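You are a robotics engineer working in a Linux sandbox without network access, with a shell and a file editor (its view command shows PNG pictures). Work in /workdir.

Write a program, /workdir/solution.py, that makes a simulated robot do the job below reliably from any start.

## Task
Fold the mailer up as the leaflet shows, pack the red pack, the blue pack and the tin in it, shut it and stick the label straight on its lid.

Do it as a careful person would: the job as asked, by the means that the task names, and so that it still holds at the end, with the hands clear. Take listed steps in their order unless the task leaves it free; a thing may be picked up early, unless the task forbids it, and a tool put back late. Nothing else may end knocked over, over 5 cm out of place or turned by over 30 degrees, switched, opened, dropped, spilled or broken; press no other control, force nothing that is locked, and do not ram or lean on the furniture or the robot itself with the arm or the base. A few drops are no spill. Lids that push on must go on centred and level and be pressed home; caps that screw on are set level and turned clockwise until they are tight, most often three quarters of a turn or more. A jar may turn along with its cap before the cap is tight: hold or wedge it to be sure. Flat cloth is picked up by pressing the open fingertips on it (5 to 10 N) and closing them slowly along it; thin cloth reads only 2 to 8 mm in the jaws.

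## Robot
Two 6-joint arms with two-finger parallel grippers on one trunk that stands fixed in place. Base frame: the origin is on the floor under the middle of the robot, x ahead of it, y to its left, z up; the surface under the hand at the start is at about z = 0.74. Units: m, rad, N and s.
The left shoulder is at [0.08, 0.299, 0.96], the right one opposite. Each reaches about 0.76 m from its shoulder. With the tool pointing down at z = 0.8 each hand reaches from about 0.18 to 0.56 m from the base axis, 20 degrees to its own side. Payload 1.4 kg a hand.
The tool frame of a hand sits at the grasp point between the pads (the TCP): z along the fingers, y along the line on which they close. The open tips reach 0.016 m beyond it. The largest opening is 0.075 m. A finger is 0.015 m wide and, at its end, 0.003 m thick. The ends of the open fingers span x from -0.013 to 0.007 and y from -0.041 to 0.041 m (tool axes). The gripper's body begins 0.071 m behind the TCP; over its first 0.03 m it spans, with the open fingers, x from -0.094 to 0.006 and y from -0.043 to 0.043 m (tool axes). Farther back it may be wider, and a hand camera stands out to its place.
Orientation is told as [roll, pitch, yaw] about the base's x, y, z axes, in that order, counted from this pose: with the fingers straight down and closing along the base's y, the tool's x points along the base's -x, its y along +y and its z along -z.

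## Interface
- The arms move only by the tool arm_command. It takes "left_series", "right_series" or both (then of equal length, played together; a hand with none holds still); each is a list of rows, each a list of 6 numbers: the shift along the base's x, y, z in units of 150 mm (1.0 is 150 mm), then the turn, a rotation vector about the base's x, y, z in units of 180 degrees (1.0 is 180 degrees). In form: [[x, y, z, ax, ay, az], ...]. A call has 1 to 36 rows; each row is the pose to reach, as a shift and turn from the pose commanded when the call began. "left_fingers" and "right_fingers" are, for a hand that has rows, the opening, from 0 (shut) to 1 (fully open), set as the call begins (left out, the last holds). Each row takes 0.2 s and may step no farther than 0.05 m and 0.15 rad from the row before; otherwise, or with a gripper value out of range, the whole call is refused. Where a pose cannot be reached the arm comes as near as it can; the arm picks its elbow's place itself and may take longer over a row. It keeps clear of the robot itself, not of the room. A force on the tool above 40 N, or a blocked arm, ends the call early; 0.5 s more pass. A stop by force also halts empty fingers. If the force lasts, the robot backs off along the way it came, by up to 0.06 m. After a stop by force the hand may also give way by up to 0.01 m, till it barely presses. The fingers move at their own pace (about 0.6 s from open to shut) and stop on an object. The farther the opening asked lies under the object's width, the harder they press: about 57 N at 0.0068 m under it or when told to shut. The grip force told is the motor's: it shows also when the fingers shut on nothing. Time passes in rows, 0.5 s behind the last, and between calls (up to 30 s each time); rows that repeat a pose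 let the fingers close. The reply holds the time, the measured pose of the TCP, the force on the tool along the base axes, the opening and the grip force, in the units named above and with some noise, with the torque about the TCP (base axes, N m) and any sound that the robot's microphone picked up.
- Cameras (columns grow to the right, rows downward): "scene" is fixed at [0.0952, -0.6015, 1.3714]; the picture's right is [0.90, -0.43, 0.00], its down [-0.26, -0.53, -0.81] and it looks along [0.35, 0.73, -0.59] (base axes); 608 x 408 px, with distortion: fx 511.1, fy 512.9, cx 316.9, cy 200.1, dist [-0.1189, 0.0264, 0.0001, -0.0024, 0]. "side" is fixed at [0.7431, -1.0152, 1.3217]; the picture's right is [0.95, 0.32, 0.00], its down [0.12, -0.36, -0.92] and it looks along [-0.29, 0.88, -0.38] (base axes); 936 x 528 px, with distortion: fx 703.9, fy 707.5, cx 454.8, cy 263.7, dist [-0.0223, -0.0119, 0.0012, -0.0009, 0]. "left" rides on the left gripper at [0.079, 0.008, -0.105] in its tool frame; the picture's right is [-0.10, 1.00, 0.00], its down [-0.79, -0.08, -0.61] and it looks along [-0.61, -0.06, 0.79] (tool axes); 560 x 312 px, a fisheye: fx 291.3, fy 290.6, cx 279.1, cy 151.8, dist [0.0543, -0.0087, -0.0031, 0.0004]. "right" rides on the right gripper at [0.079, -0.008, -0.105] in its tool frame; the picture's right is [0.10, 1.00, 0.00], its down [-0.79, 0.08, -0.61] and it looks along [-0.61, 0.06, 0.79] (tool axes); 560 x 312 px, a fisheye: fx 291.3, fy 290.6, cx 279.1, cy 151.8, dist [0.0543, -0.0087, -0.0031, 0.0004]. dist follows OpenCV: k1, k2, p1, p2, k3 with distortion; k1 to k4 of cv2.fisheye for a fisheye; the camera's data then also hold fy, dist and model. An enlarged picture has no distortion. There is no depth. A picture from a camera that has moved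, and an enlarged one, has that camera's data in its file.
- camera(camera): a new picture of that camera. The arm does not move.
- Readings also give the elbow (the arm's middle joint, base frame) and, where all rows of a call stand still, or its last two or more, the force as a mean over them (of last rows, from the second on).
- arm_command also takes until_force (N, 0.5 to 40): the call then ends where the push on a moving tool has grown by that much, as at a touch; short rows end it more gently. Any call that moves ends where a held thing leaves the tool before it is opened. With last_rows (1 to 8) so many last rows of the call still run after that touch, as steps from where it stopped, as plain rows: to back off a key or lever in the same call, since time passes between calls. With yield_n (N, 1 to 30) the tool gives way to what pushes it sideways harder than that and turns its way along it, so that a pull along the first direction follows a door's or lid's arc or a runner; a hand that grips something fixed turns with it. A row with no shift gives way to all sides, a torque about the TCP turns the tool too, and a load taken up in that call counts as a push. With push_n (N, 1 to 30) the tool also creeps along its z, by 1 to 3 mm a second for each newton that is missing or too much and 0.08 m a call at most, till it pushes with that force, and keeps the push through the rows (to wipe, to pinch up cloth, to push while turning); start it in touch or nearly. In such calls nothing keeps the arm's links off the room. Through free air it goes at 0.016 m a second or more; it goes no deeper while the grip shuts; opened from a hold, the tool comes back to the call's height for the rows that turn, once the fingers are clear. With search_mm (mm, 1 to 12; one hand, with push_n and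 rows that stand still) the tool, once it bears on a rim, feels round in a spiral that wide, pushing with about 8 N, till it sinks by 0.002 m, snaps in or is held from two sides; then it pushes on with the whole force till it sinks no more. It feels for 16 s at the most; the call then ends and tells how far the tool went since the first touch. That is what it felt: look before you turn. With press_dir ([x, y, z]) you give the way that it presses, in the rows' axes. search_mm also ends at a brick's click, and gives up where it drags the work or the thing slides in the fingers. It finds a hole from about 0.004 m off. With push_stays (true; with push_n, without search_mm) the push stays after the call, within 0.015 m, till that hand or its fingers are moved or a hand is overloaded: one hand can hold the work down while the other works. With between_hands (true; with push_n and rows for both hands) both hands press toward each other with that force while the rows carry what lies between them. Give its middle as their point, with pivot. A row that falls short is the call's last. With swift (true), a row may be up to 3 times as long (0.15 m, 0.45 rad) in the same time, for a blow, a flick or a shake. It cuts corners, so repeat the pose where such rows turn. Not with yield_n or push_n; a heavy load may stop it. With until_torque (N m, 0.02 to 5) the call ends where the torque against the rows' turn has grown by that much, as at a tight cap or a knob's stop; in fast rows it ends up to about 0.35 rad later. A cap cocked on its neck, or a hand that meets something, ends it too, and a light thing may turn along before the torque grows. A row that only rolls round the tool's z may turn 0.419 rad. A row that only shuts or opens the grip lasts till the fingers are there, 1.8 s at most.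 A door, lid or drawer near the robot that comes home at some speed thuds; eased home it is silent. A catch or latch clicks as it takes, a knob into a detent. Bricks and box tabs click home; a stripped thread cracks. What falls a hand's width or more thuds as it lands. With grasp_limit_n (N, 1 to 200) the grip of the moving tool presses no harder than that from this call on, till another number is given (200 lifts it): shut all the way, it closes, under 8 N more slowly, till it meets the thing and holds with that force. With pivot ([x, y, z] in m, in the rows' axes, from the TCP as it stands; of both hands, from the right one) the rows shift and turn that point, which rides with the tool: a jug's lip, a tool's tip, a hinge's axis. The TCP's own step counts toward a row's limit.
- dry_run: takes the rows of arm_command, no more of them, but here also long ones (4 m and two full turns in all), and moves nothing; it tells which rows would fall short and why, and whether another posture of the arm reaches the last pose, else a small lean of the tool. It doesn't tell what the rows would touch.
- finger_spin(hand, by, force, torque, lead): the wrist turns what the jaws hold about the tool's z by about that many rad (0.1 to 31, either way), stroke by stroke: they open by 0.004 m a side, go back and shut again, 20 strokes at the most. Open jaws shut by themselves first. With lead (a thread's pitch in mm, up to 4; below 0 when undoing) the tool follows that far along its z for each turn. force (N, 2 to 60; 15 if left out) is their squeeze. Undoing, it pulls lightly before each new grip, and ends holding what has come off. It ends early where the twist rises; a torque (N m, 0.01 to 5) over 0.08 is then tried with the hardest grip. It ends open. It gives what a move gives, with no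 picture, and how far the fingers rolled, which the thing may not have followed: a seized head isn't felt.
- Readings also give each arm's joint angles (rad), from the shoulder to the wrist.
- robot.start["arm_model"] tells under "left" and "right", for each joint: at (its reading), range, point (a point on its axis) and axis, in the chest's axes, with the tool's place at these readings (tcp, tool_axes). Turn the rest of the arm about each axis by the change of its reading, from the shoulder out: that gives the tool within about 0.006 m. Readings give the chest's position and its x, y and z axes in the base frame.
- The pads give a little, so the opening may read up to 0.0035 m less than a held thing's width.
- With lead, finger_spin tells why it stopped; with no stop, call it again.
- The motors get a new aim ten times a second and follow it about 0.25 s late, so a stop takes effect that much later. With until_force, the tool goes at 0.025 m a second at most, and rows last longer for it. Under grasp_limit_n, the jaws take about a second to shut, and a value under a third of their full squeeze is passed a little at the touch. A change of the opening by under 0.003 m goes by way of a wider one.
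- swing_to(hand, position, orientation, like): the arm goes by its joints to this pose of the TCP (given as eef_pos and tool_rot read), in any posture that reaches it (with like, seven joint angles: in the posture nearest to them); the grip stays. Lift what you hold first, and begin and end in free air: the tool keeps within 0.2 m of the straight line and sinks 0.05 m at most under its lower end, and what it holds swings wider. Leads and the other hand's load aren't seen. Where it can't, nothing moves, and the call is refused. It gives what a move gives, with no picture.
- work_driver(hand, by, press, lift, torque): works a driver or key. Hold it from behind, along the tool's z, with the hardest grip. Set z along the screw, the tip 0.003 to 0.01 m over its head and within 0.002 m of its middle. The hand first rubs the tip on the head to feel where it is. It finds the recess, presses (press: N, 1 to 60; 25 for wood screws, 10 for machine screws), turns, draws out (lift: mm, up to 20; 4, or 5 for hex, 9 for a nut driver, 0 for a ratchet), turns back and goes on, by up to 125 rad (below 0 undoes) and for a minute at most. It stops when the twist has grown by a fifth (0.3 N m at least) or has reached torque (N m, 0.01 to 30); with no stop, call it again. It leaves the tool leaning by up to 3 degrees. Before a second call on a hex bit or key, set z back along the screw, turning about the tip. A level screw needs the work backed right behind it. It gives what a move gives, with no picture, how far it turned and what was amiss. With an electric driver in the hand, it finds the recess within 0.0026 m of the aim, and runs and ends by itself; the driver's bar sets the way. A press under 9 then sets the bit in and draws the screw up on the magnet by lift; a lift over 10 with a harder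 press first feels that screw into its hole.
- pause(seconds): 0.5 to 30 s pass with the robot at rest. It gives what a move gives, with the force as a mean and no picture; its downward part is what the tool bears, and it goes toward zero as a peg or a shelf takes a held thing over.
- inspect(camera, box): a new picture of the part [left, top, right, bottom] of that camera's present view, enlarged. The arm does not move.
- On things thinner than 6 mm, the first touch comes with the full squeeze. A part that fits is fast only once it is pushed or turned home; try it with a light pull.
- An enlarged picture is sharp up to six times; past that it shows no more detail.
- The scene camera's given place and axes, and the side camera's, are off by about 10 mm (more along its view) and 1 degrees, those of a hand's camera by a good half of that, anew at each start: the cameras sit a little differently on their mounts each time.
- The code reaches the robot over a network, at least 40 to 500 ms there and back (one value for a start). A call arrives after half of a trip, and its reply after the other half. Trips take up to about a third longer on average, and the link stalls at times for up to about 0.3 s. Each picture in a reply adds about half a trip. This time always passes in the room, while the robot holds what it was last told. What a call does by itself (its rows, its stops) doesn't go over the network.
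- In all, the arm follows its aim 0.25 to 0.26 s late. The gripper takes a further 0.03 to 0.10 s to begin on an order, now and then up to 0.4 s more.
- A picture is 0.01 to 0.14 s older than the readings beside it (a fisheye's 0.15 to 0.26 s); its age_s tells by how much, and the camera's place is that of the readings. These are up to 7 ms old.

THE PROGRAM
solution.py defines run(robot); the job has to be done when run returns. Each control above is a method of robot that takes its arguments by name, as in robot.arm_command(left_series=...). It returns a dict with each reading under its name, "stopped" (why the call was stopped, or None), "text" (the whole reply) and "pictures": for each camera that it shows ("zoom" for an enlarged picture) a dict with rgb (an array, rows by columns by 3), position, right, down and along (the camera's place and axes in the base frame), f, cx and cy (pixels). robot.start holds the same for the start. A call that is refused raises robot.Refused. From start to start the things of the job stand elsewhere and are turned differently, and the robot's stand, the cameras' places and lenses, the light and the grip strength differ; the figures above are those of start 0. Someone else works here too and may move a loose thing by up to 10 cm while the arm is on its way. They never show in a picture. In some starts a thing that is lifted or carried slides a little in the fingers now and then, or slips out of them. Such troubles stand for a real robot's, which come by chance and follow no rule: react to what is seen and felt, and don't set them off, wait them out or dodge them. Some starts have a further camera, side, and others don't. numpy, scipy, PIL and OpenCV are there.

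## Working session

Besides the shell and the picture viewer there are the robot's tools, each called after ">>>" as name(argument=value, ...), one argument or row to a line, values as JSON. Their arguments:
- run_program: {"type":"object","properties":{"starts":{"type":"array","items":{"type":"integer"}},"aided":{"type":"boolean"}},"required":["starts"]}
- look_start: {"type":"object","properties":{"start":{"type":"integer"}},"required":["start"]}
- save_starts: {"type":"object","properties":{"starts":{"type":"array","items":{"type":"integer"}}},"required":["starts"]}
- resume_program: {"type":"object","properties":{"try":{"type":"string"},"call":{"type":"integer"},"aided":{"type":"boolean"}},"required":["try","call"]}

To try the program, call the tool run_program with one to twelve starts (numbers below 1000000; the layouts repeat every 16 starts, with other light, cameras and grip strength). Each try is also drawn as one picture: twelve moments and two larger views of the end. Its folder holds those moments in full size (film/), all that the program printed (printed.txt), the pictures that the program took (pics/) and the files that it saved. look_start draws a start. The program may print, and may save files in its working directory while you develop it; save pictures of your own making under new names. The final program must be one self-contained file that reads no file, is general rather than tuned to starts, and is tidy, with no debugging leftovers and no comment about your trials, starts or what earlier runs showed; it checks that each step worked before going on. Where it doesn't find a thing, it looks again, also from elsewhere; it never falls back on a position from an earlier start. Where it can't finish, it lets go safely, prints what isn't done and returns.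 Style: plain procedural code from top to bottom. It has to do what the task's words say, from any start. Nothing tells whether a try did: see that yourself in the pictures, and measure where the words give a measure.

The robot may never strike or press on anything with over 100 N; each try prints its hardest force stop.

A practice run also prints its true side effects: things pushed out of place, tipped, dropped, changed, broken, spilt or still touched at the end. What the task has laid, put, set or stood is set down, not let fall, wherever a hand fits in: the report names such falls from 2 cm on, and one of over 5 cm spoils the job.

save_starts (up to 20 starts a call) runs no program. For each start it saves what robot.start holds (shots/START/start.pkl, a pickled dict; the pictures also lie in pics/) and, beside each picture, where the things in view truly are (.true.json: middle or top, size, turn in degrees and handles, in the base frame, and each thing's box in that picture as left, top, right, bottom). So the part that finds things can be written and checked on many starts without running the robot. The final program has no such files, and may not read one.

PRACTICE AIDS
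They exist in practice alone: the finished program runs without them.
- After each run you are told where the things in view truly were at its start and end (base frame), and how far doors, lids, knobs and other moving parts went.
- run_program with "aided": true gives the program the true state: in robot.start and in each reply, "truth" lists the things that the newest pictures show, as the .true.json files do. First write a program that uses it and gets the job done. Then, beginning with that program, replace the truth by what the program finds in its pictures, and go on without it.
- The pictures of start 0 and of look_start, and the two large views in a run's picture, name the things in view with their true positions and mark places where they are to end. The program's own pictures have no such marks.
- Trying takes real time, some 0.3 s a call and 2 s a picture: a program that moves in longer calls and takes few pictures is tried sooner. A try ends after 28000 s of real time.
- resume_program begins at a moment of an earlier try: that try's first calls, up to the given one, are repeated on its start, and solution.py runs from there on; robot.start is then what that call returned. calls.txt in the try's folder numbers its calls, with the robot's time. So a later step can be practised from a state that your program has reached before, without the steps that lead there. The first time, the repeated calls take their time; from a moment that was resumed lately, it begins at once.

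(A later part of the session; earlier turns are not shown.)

```bash
cd /workdir; cat src/d_shapes.py src/e_tools.py src/e_wares.py src/e_xplan.py
```

```text
# ---------------------------------------------------------------- clearances
# The arms are strings of balls (x, y, z, radius); things are blocks (pose, half sizes).

def beads(a, b, radius, count, end_radius=None):
    return np.linspace([*a, radius], [*b, radius if end_radius is None else end_radius], count) / 1000


FINGER = np.concatenate([beads((4.5, 1.3, 14.7), (2.5, 3.5, -12), 1.3, 6, 3.5), beads((1.5, 4.5, -19), (-5, 11, -52), 4.5, 4, 11),
                         beads((-4, 1.3, 14.7), (-48, 4, -38), 1.3, 10, 4), beads((-58, 6, -46), (-86, 9, -58), 6, 3, 9),
                         beads((-8, 3, -4), (-35, 12, -55), 3, 5, 12)])
PALM = np.concatenate([beads((x, -27, -77), (x, 27, -77), 16, 3) for x in (-12, -45, -78)]
                      + [beads((-44, 0, -100), (-44, 0, -170), 31, 4), beads((0, 0, -122), (60, 0, -122), 9, 4),
                         beads((84, 0, -118), (84, 0, -118), 22, 1)])
PEDESTAL = (shift([0.05, 0, 0.685]), np.array([0.1, 0.45, 0.2]))
MAST = (shift([0, 0, 1.2]), np.array([0.04, 0.04, 0.35]))


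def arm_balls(hand, q, opening):
    """Balls that cover the fingers, the hand and the arm at joint readings (..., 6)."""
    arm = S[hand]
    T, axes, p = chain(arm, q + arm['offset'] + arm['sag'] * gravity_load(arm, q))
    finger = FINGER + [0, opening / 2, 0, 0]
    local = np.concatenate([finger, finger * [1, -1, 1, 1], PALM * [1, 1 + 11 * opening, 1, 1], arm['load']])
    middles = [local[:, :3] @ np.swapaxes(T[..., :3, :3], -1, -2) + T[..., None, :3, 3]]
    forearm = p[..., 3, :] - p[..., 2, :]
    knee = p[..., 2, :] + 0.057 * forearm + 0.231 * np.cross(forearm, axes[..., 2, :])
    radii = [local[:, 3]]
    for a, b, sizes in ((p[..., 4, :], p[..., 4, :] - 0.03 * axes[..., 4, :], [40, 38]),
                        (p[..., 3, :], knee, [54, 52, 48, 44] + [40] * 4), (p[..., 2, :], p[..., 1, :], [40] * 7)):
        middles.append(np.linspace(a, b, len(sizes), axis=-2))
        radii.append(np.array(sizes) / 1000)
    return app(arm['base'], np.concatenate(middles, -2)), np.concatenate(radii)


def block_gap(balls, block):
    beyond = np.abs(app(inv(block[0]), balls[0])) - block[1]
    return (np.linalg.norm(np.maximum(beyond, 0), axis=-1) + np.minimum(beyond.max(-1), 0) - balls[1]).min(-1)


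def ball_gap(a, b):
    square = (a[0] ** 2).sum(-1)[..., None] + (b[0] ** 2).sum(-1)[..., None, :] - 2 * a[0] @ np.swapaxes(b[0], -1, -2)
    return (np.sqrt(np.maximum(square, 0)) - a[1][:, None] - b[1]).min((-1, -2))


def panel_gaps(balls, name, frame):
    """Each ball's distance from a panel."""
    local, outline = app(inv(frame), balls[0]), cv2.convexHull(np.float32(PANELS[name][3]))[:, 0] / 1000
    normals = unit((np.roll(outline, -1, 0) - outline)[:, ::-1] * [1, -1])
    beside, above = (local[..., :2] @ normals.T - (outline * normals).sum(1)).max(-1), np.abs(local[..., 2]) - HALF
    return np.hypot(np.maximum(beside, 0), np.maximum(above, 0)) - balls[1]


def clearances(hand, q, opening, angles):
    """The arm's distances from the mailer, the table, other things and the robot itself, at joint readings (..., 6)."""
    balls, partner = arm_balls(hand, q, opening), S[other(hand)]
    frames = panel_frames(S['box'], angles)
    near = (balls[0][..., :-10, :], balls[1][:-10])
    told = partner['aim'] + joint_load(partner, partner['aim'], partner['push']) / STIFFNESS
    card = np.min([panel_gaps(near, name, frames[name]) for name in PANELS], 0)
    ends = np.flatnonzero(np.tile(FINGER[:, 2] > -0.015, 2))
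    return dict(mailer=card.min(-1), body=np.delete(card, ends, -1).min(-1),
                table=(near[0][..., 2] - near[1]).min(-1) - TABLE,
                things=np.min([block_gap(near, block) for block in [MAST, *S['things'].values()]], 0),
                pedestal=block_gap(near, PEDESTAL) - 0.02,
                partner=np.min([ball_gap(balls, arm_balls(other(hand), posture, partner['opening']))
                                for posture in (partner['aim'], told, *partner.get('plan', []))], 0) - 0.015)
# ---------------------------------------------------------------- getting about

def at(hand, u, v, w, yaw=0, back=0, out=0):
    """A fingertip pose in the mailer's frame (mm, degrees), mirrored for the right hand.

    With all angles zero the fingers point down and close along v, with the camera toward -u.
    After the yaw the wrist leans toward the lid by 'back' and to the hand's own side by 'out'."""
    s = side_of(hand)
    return S['box'] @ pose(rx(-s * out) @ ry(back) @ rz(s * yaw) @ DOWN, np.array([u, s * v, w]) / 1000)


def way(hand, u, v, w):
    """A vector of the mailer's frame, mirrored for the right hand, in base axes."""
    return S['box'][:3, :3] @ [u, side_of(hand) * v, w]


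def raised(T, height):
    return shift([0, 0, height]) @ T


def tipped(T, degrees):
    """The pose with the wrist leaning toward the camera's side."""
    return T @ pose(ry(-degrees), [0, 0, 0])


def touching(T, *directions):
    """Draw the pose back until the shut fingers' corners, not their middle, reach its place."""
    for d in directions:
        T = shift(-np.abs(d @ T[:3, :2]) @ [0.0055, 0.0025] * np.asarray(d)) @ T
    return T


def carried(panel, angles, pinned):
    """The motion of whatever clings to a panel, from the flat blank to these angles, while another is pinned."""
    frames = panel_frames(S['box'], angles)
    return S['box'] @ inv(frames[pinned]) @ frames[panel] @ inv(S['box'])


def least_clearance(hand, q):
    return np.min(list(clearances(hand, q, S[hand]['opening'], S['angles']).values()), 0)


def joint_track(postures, step):
    lengths = np.r_[0, np.cumsum(np.abs(np.diff(postures, axis=0) * [1.5, 1.5, 1.2, 1, 1, 0.7]).max(1) + 1e-9)]
    marks = lengths[-1] * (1 - np.cos(np.linspace(0.6, np.pi - 0.3, 3 + int(lengths[-1] / step)))) / 2
    marks = (marks - marks[0]) / (marks[-1] - marks[0]) * lengths[-1]
    return np.array([np.interp(marks, lengths, column) for column in np.transpose(postures)]).T


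def go(hand, T, opening=None):
    """Take a hand through free air to a pose, by way of up to two other postures."""
    arm, rng = S[hand], np.random.default_rng(0)
    arm['opening'] = arm['opening'] if opening is None else opening
    goal, room = solve(hand, T)
    if room < -0.08:
        raise Trouble(f'the {hand} hand cannot reach {T[:3, 3].round(3)}')
    ends = np.array([arm['aim'], goal])
    end_gaps, end_places = least_clearance(hand, ends) - 0.002, tip_pose(arm, ends)[:, :3, 3]

    def spare(postures):
        track = joint_track(postures, 0.07)
        away = np.linalg.norm(tip_pose(arm, track)[:, None, :3, 3] - end_places, axis=2)
        return (least_clearance(hand, track) - np.minimum(0.02, (end_gaps + 0.12 * away).min(1))).min()
    routes, best = [ends], (-np.inf, ends)
    for spread in (0.04, 0.08, 0.12, 0.17):
        offsets = spread * np.r_[[[0, 0, 1]], rng.uniform([-1, -0.3, 0.2], [0.4, 1, 1.2], (5, 3))] * [1, side_of(hand), 1]
        stops, room = solve(hand, [[shift(o) @ end for end in (aimed(hand), T)] for o in offsets], ends)
        for pair, fine in zip(stops, room > 0):
            routes += [[ends[0], *pair[use], ends[1]] for use in ([0], [1], [0, 1]) if fine[use].all()]
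    for route in routes:
        best = max(best, (spare(route), route), key=lambda entry: entry[0])
        if best[0] > 0:
            break
    print('   go', hand, len(best[1]), round(best[0] * 1000)) if best[0] < 0 else None  #DEV
    if best[0] < -0.018:
        raise Trouble(f'the {hand} hand has no free way to {T[:3, 3].round(3)}')
    follow({hand: joint_track(best[1], 0.16)[1:]})


def spare_room(hand, path, opening=0):
    """The least room that an arm has on a path; from the mailer it has to be clear only in the first pose."""
    poses, forces = zip(*map(with_force, path))
    q, room = solve(hand, poses)
    told = q + np.array([joint_load(S[hand], *pair) for pair in zip(q, forces)]) / STIFFNESS
    gaps = clearances(hand, np.array([q, told]), opening, S['angles'])
    return min(0.1 * room.min(), gaps['things'][0].min() - 0.003, gaps['body'][0, 0] + 0.002,
               gaps['pedestal'].min(), gaps['partner'].min())


def roomiest(hand, options, path_of=list, opening=0):
    """The first option whose path has room to spare, or else the one with most."""
    best = (-np.inf, None)
    for option in options:
        best = max(best, (round(spare_room(hand, path_of(option), opening), 3), option), key=lambda entry: entry[0])
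        if best[0] >= 0.008:
            break
    print('   roomiest', STEP[0], hand, round(best[0] * 1000)) if best[0] < 0.002 and STEP[0]!='round' else None  #DEV
    return best[1]


def hold(hand, spots, work, brace=0, force=18):
    """Pin the mailer to the table at one of the spots, in a stance that leaves the other hand room for its work."""
    s = side_of(hand)
    S[other(hand)]['plan'] = solve(other(hand), [with_force(step)[0] for step in work])[0]
    stances = [rx(-s * out) @ ry(back) @ rz(s * yaw) @ DOWN
               for out in (25, 34, 10) for back in (-12, -22, 3) for yaw in (-45, 0, 22, -90)]
    T = roomiest(hand, ([(touching(pose(R, spot), -UP), -force * UP)] for spot in spots for R in stances))[0][0]
    S[other(hand)]['plan'] = []
    go(hand, raised(T, 0.008), 0)
    move({hand: [raised(T, -0.001), (T, brace - 0.75 * force * UP)]}, speed=0.03)
    missing = np.clip(force - S['reply'][hand + '_ft_force'][2], -0.3 * force, 0.5 * force)
    move({hand: [(T, S[hand]['push'] - 0.8 * missing * UP)]})
    tell('  hold ' + tip(hand), [])  #DEV


def let_go(hand, height=0.012):
    T = aimed(hand)
    move({hand: [T, raised(T, height)]})


def against(hand, panel, angles, spot, lean, force=0, depth=0, face=-1):
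    """Fingers on a panel's outer face (or its inner one) at a spot of the flat blank, and their force on it.

    The spot touches them 'depth' mm behind their ends."""
    frame, T = panel_frames(S['box'], {**S['angles'], **angles})[panel], at(hand, 0, 0, 0, *lean)
    T[:3, 3] = app(frame, [spot[0] / 1000, side_of(hand) * spot[1] / 1000, face * HALF])
    T = touching(T, -face * frame[:3, 2]) @ shift([0, 0, depth / 1000])
    lowest = 2 * T[2, 3] - touching(T, -UP)[2, 3]
    return raised(T, max(0, TABLE - lowest)), -face * force * frame[:3, 2]


def lag(hand):
    """How far the fingertips are from where they are aimed."""
    return where(hand)[:3, 3] - aimed(hand)[:3, 3]


def pry_path(T, panel, inward, push, bends):
    """A finger's way from a stance at a flat panel's edge, as it lifts the panel through a list of bends."""
    T = touching(T, inward, -UP)
    motions = [carried(panel, bend, 'floor') for bend in bends]
    return [(T, push * inward - UP)] + [(M @ T, M[:3, :3] @ (push * inward + 0.5 * UP)) for M in motions]


def pry(hand, path):
    """Lift a panel that lies flat by the friction of a finger's side on its edge."""
    push = path[0][1] + UP
    inward = unit(push)
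    on_top = shift(0.012 * inward + 2 * HALF * UP) @ path[0][0]
    go(hand, raised(on_top, 0.007), 0)
    move({hand: [raised(on_top, -0.002)]}, speed=0.02)
    error = np.clip(where(hand)[2, 3] - on_top[2, 3], -0.002, 0.003)
    path = [(raised(T, error), force) for T, force in path]
    T = path[0][0]
    outside = shift(-0.007 * inward + 0.0005 * UP) @ T
    move({hand: [raised(on_top, 0.006), raised(outside, 0.008), outside]}, speed=0.04)
    move({hand: [(T, 2.5 * inward), (T, 3 * inward - 5 * UP), (T, push - 5 * UP), path[0]]}, speed=0.02)
    tell('  engaged %.1f ' % (error * 1000) + tip(hand), [])  #DEV
    for i, step in enumerate(path[1:]):
        if lag(hand) @ unit(S[hand]['push']) > 0.018:
            break
        move({hand: [step]}, speed=0.07 if i else 0.02, spin=0.35)
        tell('  lifted ' + tip(hand)) if i == len(path) - 2 else None  #DEV
    move({hand: [shift(-0.016 * unit(S[hand]['push'])) @ aimed(hand)]})


def gripping(hand, panel, angles, spot, direction, camera=1):
    """Jaws astride a panel with their ends at a spot of the flat blank and the wrist in a direction from there."""
    wrist = way(hand, *rz(direction)[:, 0])
    beside = camera * way(hand, *rz(direction)[:, 1])
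    flat = pose(np.c_[beside, np.cross(beside, wrist), -wrist], at(hand, *spot, 0)[:3, 3])
    return carried(panel, {**S['angles'], **angles}, 'floor') @ flat


def drawn_back(T, distance):
    return T @ shift([0, 0, -distance])


def brace(hand, u, v):
    """Change the sideways force of a hand that pins the mailer."""
    move({hand: [(aimed(hand), way(hand, u, v, S[hand]['push'][2]))]})
# ---------------------------------------------------------------- picking and placing

def grasp_on(name, lean, along=0):
    """A fingertip pose in a ware's frame."""
    return tipped(pose(DOWN, [along * (name != 'tin'), 0, 0.007 - SIZES[name][2] / 2]), lean)


def pick(name, styles):
    """Pick a ware up with the left hand in one of the styles (lean, shift from its middle), and return the grasp."""
    for _ in range(6):
        place = S['things'][name][0]
        turns = [pose(rz(yaw), [0, 0, 0]) for yaw in ((0, -30, 30, -60, 60, -90) if name == 'tin' else (0, 180))]
        spin, grasp = roomiest('left', [(spin, grasp_on(name, *style)) for style in styles for spin in turns],
                               lambda option: [raised(place @ option[0] @ option[1], z) for z in (0, 0.05)], 0.075)
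        T = place @ spin @ grasp
        go('left', drawn_back(T, 0.05), 0.075)
        locate(name)
        change = between(place, S['things'][name][0])
        if np.linalg.norm(change[:3]) > 0.02 or abs(change[5]) > 0.4:
            continue
        T = S['things'][name][0] @ spin @ grasp
        move({'left': [raised(T, 0.025), T]}, speed=0.07)
        settle(['left'], 0.002, 1)
        fingers({'left': 0}, grasp_limit_n=30)
        move({'left': [raised(T, 0.04)]})
        if holds(name):
            S['left']['load'] = np.c_[app(shift(TIP) @ inv(grasp), [[x, 0, 0.01] for x in (-0.022, 0.022)]), [0.025] * 2]
            del S['things'][name]
            return grasp
        fingers({'left': 0.075}, grasp_limit_n=200)
    raise Trouble(f'the {name} could not be picked up')


def holds(name):
    return abs(S['reply']['left_width'] - (0.05 if name == 'tin' else 0.043)) < 0.006


def put_aside(name, place):
    step('aside');print('   aside',name,place[:2,3])  #DEV
    half, grasp = S['things'][name][1], pick(name, [(lean, 0) for lean in (25, 35, 10, 42, -5)])
    T = roomiest('left', ([place @ pose(rz(yaw), [0, 0, 0]) @ grasp] for yaw in (0, 180)))[0]
    go('left', raised(T, 0.035))
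    move({'left': [(T, -UP)]}, speed=0.06)
    fingers({'left': 0.065}, grasp_limit_n=200)
    S['left']['load'], S['things'][name] = np.zeros((0, 4)), (place, half)
    move({'left': [raised(T, 0.035)]})
# ---------------------------------------------------------------- choosing where the mailer stands
# A stage is (the creases' angles, {hand: poses on the way to a place}, {hand: poses at that place}).
# All poses are given for the place where the mailer is now.

def outline_at(spots, angles):
    """The mailer's outline as balls, for spots (..., 3) of x, y and heading."""
    frames = np.array(list(panel_frames(np.eye(4), angles).values()))[RIM_PANEL[RIM_FREE][::4]]
    rim = np.einsum('nij,nj->ni', frames[:, :3, :3], RIM[RIM_FREE][::4]) + frames[:, :3, 3]
    places = lying(*np.moveaxis(spots, -1, 0))
    return rim @ np.swapaxes(places[..., :3, :3], -1, -2) + places[..., None, :3, 3], np.zeros(len(rim))


def slide_route(a, b, count):
    """Spots between two others, so that the blank turns about its own middle."""
    def middle(spots):
        return 0.065 * np.stack([np.cos(np.radians(spots[..., 2])), np.sin(np.radians(spots[..., 2])), 0 * spots[..., 2]], -1)
    route = np.linspace(a + middle(a), b + middle(b), count + 1, axis=-2)[..., 1:, :]
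    return route - middle(route)


def stage_room(stage, spots, origin):
    """For each spot, the room that a stage has there and on the way from the origin, and the balls that it sweeps."""
    angles, ride, work = stage
    room, swept = [spots[:, 0] - S['edge'] - 0.03], [outline_at(slide_route(origin, spots, 5), angles)]
    for hand, steps, route in ([(h, steps, slide_route(origin, spots, len(steps))) for h, steps in ride.items()]
                               + [(h, steps, spots[:, None]) for h, steps in work.items()]):
        q, spare = solve(hand, lying(*np.moveaxis(route, -1, 0)) @ inv(S['box']) @ [with_force(step)[0] for step in steps])
        middles, radii = arm_balls(hand, q, 0.03)
        swept.append((middles[..., 2 * len(FINGER):-10, :], radii[2 * len(FINGER):-10]))
        room += [0.1 * spare.min(1) + 0.004, block_gap(swept[-1], PEDESTAL).min(1) - 0.02]
    for block in [S['things'][name] for name in S['things'] if name not in WARES]:
        cramped = np.maximum(0, 0.02 - block_gap(outline_at(origin, angles), block)) * (np.ndim(origin) == 1)
        room.append((block_gap(swept[0], block) + np.linspace(cramped, 0, 5, axis=-1)).min(1) + 0.006)
        room += [block_gap(balls, block).min(1) - 0.004 for balls in swept[1:]]
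    return np.min(room, 0), swept


def spot_grid(origin):
    headings = np.linspace(min(-30, origin[2]), max(30, origin[2]), 11)
    return np.array([origin] + [(x, y, a) for x in np.arange(max(0.27, S['edge'] + 0.05), 0.48, 0.025)
                                for y in np.arange(-0.1, 0.23, 0.025) for a in headings])


def plan_places(stages, dislike=0):
    """A score, a spot for each stage (for the first, the present one) and all balls that are swept."""
    origin, least, toll, places, sweeps = spot_of(S['box']), 0.02, 0, [], []
    for stage in stages:
        spots = spot_grid(origin) if places else origin[None]
        room, swept = stage_room(stage, spots, origin)
        cost = 0.025 * np.linalg.norm((spots - origin) * [1, 1, 0.003], axis=1) + (dislike if places else 0)
        for name in set(WARES) & set(S['things']):
            cost += 0.003 * (np.min([block_gap(balls, S['things'][name]).min(1) for balls in swept], 0) < 0.012)
        best = np.argmax(np.minimum(room, 0.02) + 20 * np.minimum(room - 0.008, 0) - cost)
        origin, least, toll = spots[best], min(least, room[best]), toll + cost[best]
        places.append(origin)
        sweeps += [(middles[best], radii) for middles, radii in swept]
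        if least < -0.008:
            return -np.inf, None, None
    return least - toll, places, sweeps


def best_plan(choices, dislike=0):
    """Of {choice: stages}, the best choice and its spots; the wares are moved out of its way."""
    plans = {choice: plan_places(stages, dislike) for choice, stages in choices.items()}
    choice = max(plans, key=lambda choice: plans[choice][0])
    if plans[choice][1] is None:
        raise Trouble('there is no room to work on the mailer')
    print('   plan', STEP[0], choice, round(plans[choice][0] * 1000), *plans[choice][1])  #DEV
    make_way(plans[choice][2])
    return choice, plans[choice][1]


def make_way(sweeps):
    """Move the wares that lie where the mailer or the arms will pass toward the far left corner."""
    sweeps = sweeps + [outline_at(spot_of(S['box']), S['angles'])]
    for name in sorted(set(WARES) & set(S['things']), key=lambda name: -S['things'][name][0][0, 3]):
        half = S['things'][name][1]
        if min(block_gap(balls, S['things'][name]).min() for balls in sweeps[:-1]) > 0.008:
            continue

        def merit(place):
            hand = app(place, [[-0.02, 0, 0], [0.02, 0, 0]]), 0.045
            gaps = [block_gap(hand, block) - 0.02 * (n == 'wall') for n, block in S['things'].items() if n != name]
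            gaps.append(0.54 - np.hypot(*(place[:2, 3] - S['left']['point'][0, :2])))
            return min(0.015, *gaps, *(block_gap(balls, (place, half)).min() for balls in sweeps)) + place[:2, 3] @ [0.01, 0.02]
        put_aside(name, max((shift([x, y, TABLE + half[2]]) for x in np.arange(S['edge'] + 0.07, 0.66, 0.02)
                             for y in np.arange(0.14, 0.46, 0.02)), key=merit))
```

```bash
cd /workdir; cat src/f_fold.py src/g_sides.py
```

```text
# ---------------------------------------------------------------- the front and back walls

def letter(side):
    return side[0].upper()


def floor_spots(side, *spots):
    return [at(side, u, v, 1.5)[:3, 3] for u, v in spots]


def stand_by(hand, goal=None):
    s = side_of(hand)
    y = s * min(0.3, 0.17 + max(s * S['box'][1, 3], -1 if goal is None else s * goal[1, 3] + 0.1))
    go(hand, pose(rx(-10 * s) @ ry(-5) @ rz(-60 * s) @ DOWN, [max(0.31, S['box'][0, 3] - 0.06), y, TABLE + 0.2]))


def ear_prys(side, wall):
    ear, u = f'{wall} ear {letter(side)}', 78 if wall == 'back' else -78
    return [pry_path(at(side, u, 143.8, -1.5, yaw, back, 7), ear, way(side, 0, -1, 0), 8, [{ear: a} for a in (4, 20, 38)])
            for yaw, back in ((0, -10), (0, -22), (0, 3), (180, 10), (180, 22), (180, -3))]


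def lift_ear(hand, side, wall, work):
    """Pin the floor, and bend an ear up far enough for a finger to get under it."""
    step(wall + ' pry')  #DEV
    ear, path = f'{wall} ear {letter(side)}', roomiest(hand, ear_prys(side, wall))
    hold(other(hand), floor_spots(side, (-20, -75), (20, -75), (-20, -30)), path + work, way(side, 0, 4, 0))
    if not lifted(side, wall):
        pry(hand, path)
        S['angles'][ear] = 16
    brace(other(hand), 0, 0)


def ear_grip(side, wall, wall_angle, ear_angle=45, slant=77, camera=1):
    ear, end = f'{wall} ear {letter(side)}', 1 if wall == 'back' else -1
    return gripping(side, ear, {wall: wall_angle, ear: ear_angle}, (end * 85, 119), 90 - end * (90 - slant), camera)


def wall_grip(side, wall, angle):
    ear, end = f'{wall} ear {letter(side)}', 1 if wall == 'back' else -1
    angles = {wall: angle, ear: np.interp(angle, [110, 150, 168], [0, -14, -26])}
    return raised(gripping(side, ear, angles, (end * 89, 123), 90 - end * 27, end), np.interp(angle, [100, 130], [0.012, 0]))


def scoop(hand, side, T):
    """Slip the lower finger under a slightly raised flap, and pinch it."""
    go(hand, shift(way(side, 0, 0.04, 0.002)) @ T, 0.028)
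    settle([hand])
    move({hand: [T]}, speed=0.04)
    fingers({hand: 0})


def release(hand, opening=0.03, distance=0.035):
    fingers({hand: opening})
    move({hand: [drawn_back(aimed(hand), distance)]})


def carry(hand, poses, goal, force=0, **options):
    """Go through poses in the mailer's frame, while the hand's grip slides the mailer to a spot."""
    route = lying(*slide_route(spot_of(S['box']), goal, len(poses)).T)
    move({hand: [(T, -force * UP) for T in route @ inv(S['box']) @ poses]}, **options)
    S['box'] = route[-1]


def lifted(side, wall):
    return S['angles'].get(f'{wall} ear {letter(side)}', 0) > 10


def first_work(hand, wall):
    return {hand: [ear_grip(hand, wall, 0)] + ([] if lifted(hand, wall) else ear_prys(hand, wall)[0][::3])}


def bring_round(next_wall):
    """Slide the blank about by its ears until it lies where a hand has room to begin on a wall."""
    for _ in range(5):
        spots, choices = spot_grid(spot_of(S['box'])), {}
        room = np.max([stage_room((S['angles'], {}, first_work(h, next_wall)), spots, spots)[0] for h in HANDS], 0)
        if room[0] > 0.002:
            return
        step('round')  #DEV
        for hand, side, wall in product(HANDS, HANDS, [w for w in ('back', 'front') if S['angles'].get(w, 0) < 10]):
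            prying = [] if lifted(side, wall) else roomiest(hand, ear_prys(side, wall))[::3]
            for style in product((60, 90, 120), (1, -1)):
                grip = ear_grip(side, wall, 0, 45, *style)
                choices[hand, side, wall, style] = [(S['angles'], {}, {hand: [grip] + prying}),
                                                    (S['angles'], {hand: [grip] * 2}, {})]
        dislike = 0.03 * (room < 0.018) + 0.0006 * np.maximum(0, np.abs(spots[:, 2]) - 20)
        (hand, side, wall, style), places = best_plan(choices, dislike)
        grip = ear_grip(side, wall, 0, 45, *style)
        lift_ear(hand, side, wall, [grip])
        scoop(hand, side, grip)
        let_go(other(hand))
        stand_by(other(hand), lying(*places[1]))
        carry(hand, [grip] * 8, places[1])
        release(hand)
        stand_by(hand)
        observe()


def wall_stages(hand, wall, next_work):
    second, angles = other(hand), [{**S['angles'], wall: a} for a in (0, 35, 120, 88)]
    rides = [[raised(ear_grip(hand, wall, a), z) for a, z in ((25, 0), (45, 0), (62, 0.012))],
             [wall_grip(second, wall, a) for a in (82, 101, 120)], [wall_grip(second, wall, a) for a in (112, 102, 92)]]
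    taking, pressing = wall_grip(second, wall, 62), {hand: [back_press(hand)]} if wall == 'back' else {}
    return [(angles[0], {}, first_work(hand, wall)),
            (angles[1], {hand: rides[0]}, {hand: [drawn_back(rides[0][-1], 0.035)], second: [taking, drawn_back(taking, 0.035)]}),
            (angles[2], {second: rides[1]}, {second: [wall_grip(second, wall, a) for a in (135, 152)], **pressing}),
            (angles[3], {second: rides[2]}, {**next_work, second: [drawn_back(rides[2][-1], 0.035), *next_work.get(second, [])]})]


def back_press(hand):
    return at(hand, -25, 45, 42, -25, 0, 28)


def take(hand, T, opening=0.045, distance=0.035):
    go(hand, drawn_back(T, distance), opening)
    move({hand: [T]}, speed=0.06)
    fingers({hand: 0})


def raise_wall(wall, next_work):
    """A wall is too short a lever for its stiff crease, so it is turned by its ears, first one and then the other.

    It is then pressed nearly flat on the floor, from where it springs back to upright."""
    bring_round(wall)
    step(wall + ' plan')  #DEV
    hand, places = best_plan({h: wall_stages(h, wall, next_work()) for h in HANDS})
    ear, second = f'{wall} ear {letter(hand)}', other(hand)
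    lift_ear(hand, hand, wall, [ear_grip(hand, wall, 0)])
    step(wall + ' first')  #DEV
    scoop(hand, hand, ear_grip(hand, wall, 0))
    let_go(second, 0.05)
    stand_by(second)
    carry(hand, wall_stages(hand, wall, {})[1][1][hand], places[1], 1.5)
    tell('  turned ' + tip(hand), [wall])  #DEV
    S['angles'].update({wall: 62, ear: 45})
    step(wall + ' second')  #DEV
    take(second, wall_grip(second, wall, 62))
    release(hand)
    stand_by(hand, lying(*places[2]))
    step(wall + ' over')  #DEV
    carry(second, wall_stages(hand, wall, {})[2][1][second], places[2], 2)
    mark('over' + wall)  #DEV
    finish_wall(hand, wall, places)


def finish_wall(hand, wall, places):
    second = other(hand)
    move({second: [(wall_grip(second, wall, a), -3 * UP) for a in (135, 152)]}, wait=20 * (wall == 'front'))
    tell('  over ' + tip(second), [wall])  #DEV
    S['angles'].update({wall: 140, f'{wall} ear {letter(hand)}': 0})
    if wall == 'back':
        go(hand, raised(back_press(hand), 0.05), 0)
        move({hand: [raised(back_press(hand), 0.015), (back_press(hand), -8 * UP)]}, speed=0.06, wait=25)
        look('scene');tell('  pressed ' + tip(hand) + tip(second))  #DEV
        let_go(hand, 0.05)
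        stand_by(hand, lying(*places[3]))
    move({second: [wall_grip(second, wall, a) for a in (135, 120)]})
    S['angles'][wall] = 84
    step(wall + ' carry')  #DEV
    carry(second, wall_stages(hand, wall, {})[3][1][second], places[3])
    release(second)
    stand_by(second)
# ---------------------------------------------------------------- the ears and the side walls

EAR_LEANS = {
    'front': {-22: (45, -14, 8), 30: (45, -14, 8), 60: (45, -14, 8), 90: (55, -8, 8), 120: (60, -6, 16), 140: (60, -6, 24),
              160: (60, 0, 36)},
    'back': {-22: (0, 2, 32), 30: (0, 2, 40), 60: (0, -14, 40), 90: (0, -38, 38), 120: (-30, -38, 20), 140: (-60, -38, 24),
             160: (-75, -38, 24)}}


def ear_path(hand, wall):
    ear, u = f'{wall} ear {letter(hand)}', 76 if wall == 'back' else -76
    return [against(hand, ear, {'front': 89, 'back': 89, ear: a}, (u, 127), lean, np.interp(a, [-22, 30, 90, 160], [0, 1.6, 0.9, 1.3]))
            for a, lean in EAR_LEANS[wall].items()]


def front_grip(hand, angle=90):
    """Jaws astride the front wall from above."""
    return carried('front', {'front': angle - 90}, 'floor') @ at(hand, -56.5, 44, 27, -90, 0, 35)


def wedge_path(hand):
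    """The shut fingers get under the side wall and push it upright."""
    return [(at(hand, -10, v, w, 0, -22, out), way(hand, 0, *force))
            for v, w, out, force in ((232, 9, 32, (0, 0)), (200, 8, 34, (0, 0)), (192, 32, 35, (-0.5, 1.4)), (173, 60, 40, (-1, 1.2)),
                                     (148, 82, 42, (-1.3, 0.8)), (120, 93, 42, (-2, 0.5)))]


def roll_path(hand):
    """The open hand rolls over the wall's top: the inner finger takes the inner wall down, the outer one backs it."""
    return [(at(hand, -10, v, w, 0, -22, out) @ shift([0, 0.023 * side_of(hand), 0]), way(hand, 0, *force))
            for v, w, out, force in ((92, 92, 40, (-3, 0)), (73, 84, 35, (-3.5, -2.5)), (61, 67, 24, (-2, -4)), (60, 44, 10, (0, -3)))]


def side_work(*hands):
    return {h: ear_path(h, 'front')[::6] + ear_path(h, 'back')[1::2] + wedge_path(h)[:3:2] + roll_path(h)[3:]
            for h in hands}


def fold_ear(hand, wall):
    step(wall + ' ear')  #DEV
    path = ear_path(hand, wall)
    go(hand, shift(way(hand, 0, 0.03, 0.005)) @ path[0][0], 0)
    move({hand: path}, speed=0.08, spin=0.8, wait=12)
    tell('  ear ' + tip(hand))  #DEV
    move({hand: [path[-2][0], raised(path[-3][0], 0.015), raised(path[-3][0], 0.055)]}, spin=0.9)
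    S['angles'][f'{wall} ear {letter(hand)}'] = 92


def press_down(hand, force, sideways=0):
    move({hand: [(front_grip(hand), way(hand, 0, -sideways, -force))]})


def take_front(hand, place):
    """Take the mailer by its front wall and slide it to a place."""
    step('take')  #DEV
    T = front_grip(hand, S['angles']['front'])
    go(hand, raised(T, 0.045), 0.04)
    move({hand: [T]}, speed=0.07)
    settle([hand], 0.002, 1)
    fingers({hand: 0})
    S['angles']['front'] = 90
    carry(hand, [front_grip(hand)] * 4, place)
    tell('  carried ' + tip(hand))  #DEV


def right_back(hand):
    """Nudge the back wall upright, so that its ears lie low."""
    step('nudge')  #DEV
    path = [against(hand, 'wing ' + letter(hand), {'back': a}, (180, 116), (-25, 0, 45))[0] for a in (64, 96, 78)]
    aside = shift(way(hand, 0, 0.035, 0))
    go(hand, aside @ path[0])
    move({hand: path[:2]}, wait=2)
    move({hand: [path[2], aside @ path[2]]})
    S['angles']['back'] = 86


def roll_side(hand):
    step('side wedge')  #DEV
    outer, top, inner = (f'{name} {letter(hand)}' for name in ('outer', 'top', 'inner'))
    holder, path = other(hand), wedge_path(hand)
    go(hand, path[0][0])
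    tilt = nudge(np.r_[0, 0, 0, S['box'][:3, 0] * side_of(hand) * 0.1], at(holder, 0, 96, 0)[:3, 3])
    move({holder: [front_grip(holder), tilt @ front_grip(holder)]})
    tell('  tilted ' + tip(holder))  #DEV
    move({hand: path[1:2]}, speed=0.06)
    press_down(holder, 12, 2)
    tell('  before wedge ' + tip(hand))  #DEV
    move({hand: path[2:]})
    tell('  wedged ' + tip(hand))  #DEV
    S[hand]['opening'] = 0.046
    step('side roll')  #DEV
    move({hand: roll_path(hand)}, speed=0.06)
    tell('  roll ' + tip(hand), ['back', outer, top, inner])  #DEV
    S[hand]['opening'] = 0.034
    move({hand: [(at(hand, -10, 84, 22, 0, -22), -3 * UP)]}, speed=0.05)
    tell('  down ' + tip(hand), [outer, top, inner])  #DEV
    move({hand: [(at(hand, -10, 86, 19, 0, -22), 0.5 * UP)]})
    S['sounds'] = []
    for opening in (0.0102, 0.0096, 0.009, 0.0099, 0.008):
        S[hand]['opening'] = opening
        move({hand: [at(hand, -10, 92.3, 24, 0, -22)] * 3 + [(at(hand, -10, 92.3, 14, 0, -22), -3 * UP)]}, speed=0.03)
        tell('  pinched %.1f ' % (S['reply'][hand + '_width'] * 1000) + tip(hand), [outer, top, inner])  #DEV
        S[hand]['opening'] = 0.014
        move({hand: [aimed(hand)] * 2 + [at(hand, -10, 91, 26, 0, -22)]}, speed=0.05)
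        tell('  opened', [outer, top, inner])  #DEV
        if 'click' in ' '.join(S['sounds']):
            break
    S['angles'].update({outer: 90, top: 90, inner: 90})
    release(hand, 0.03, 0.06)
    tell('  released')  #DEV


def close_side(hand):
    step('side hold')  #DEV
    holder, grip = other(hand), front_grip(other(hand))
    places = best_plan({hand: [(S['angles'], {}, {holder: [grip]}), (S['angles'], {holder: [grip] * 2}, side_work(hand))]})[1]
    take_front(holder, places[1])
    press_down(holder, 8)
    observe()
    fold_ear(hand, 'back')
    fold_ear(hand, 'front')
    mark('ears' + letter(hand))  #DEV
    finish_side(hand)


def finish_side(hand):
    holder = other(hand)
    right_back(hand)
    roll_side(hand)
    stand_by(hand)
    press_down(holder, 0)
    release(holder, 0.03, 0.05)
    stand_by(holder)
```

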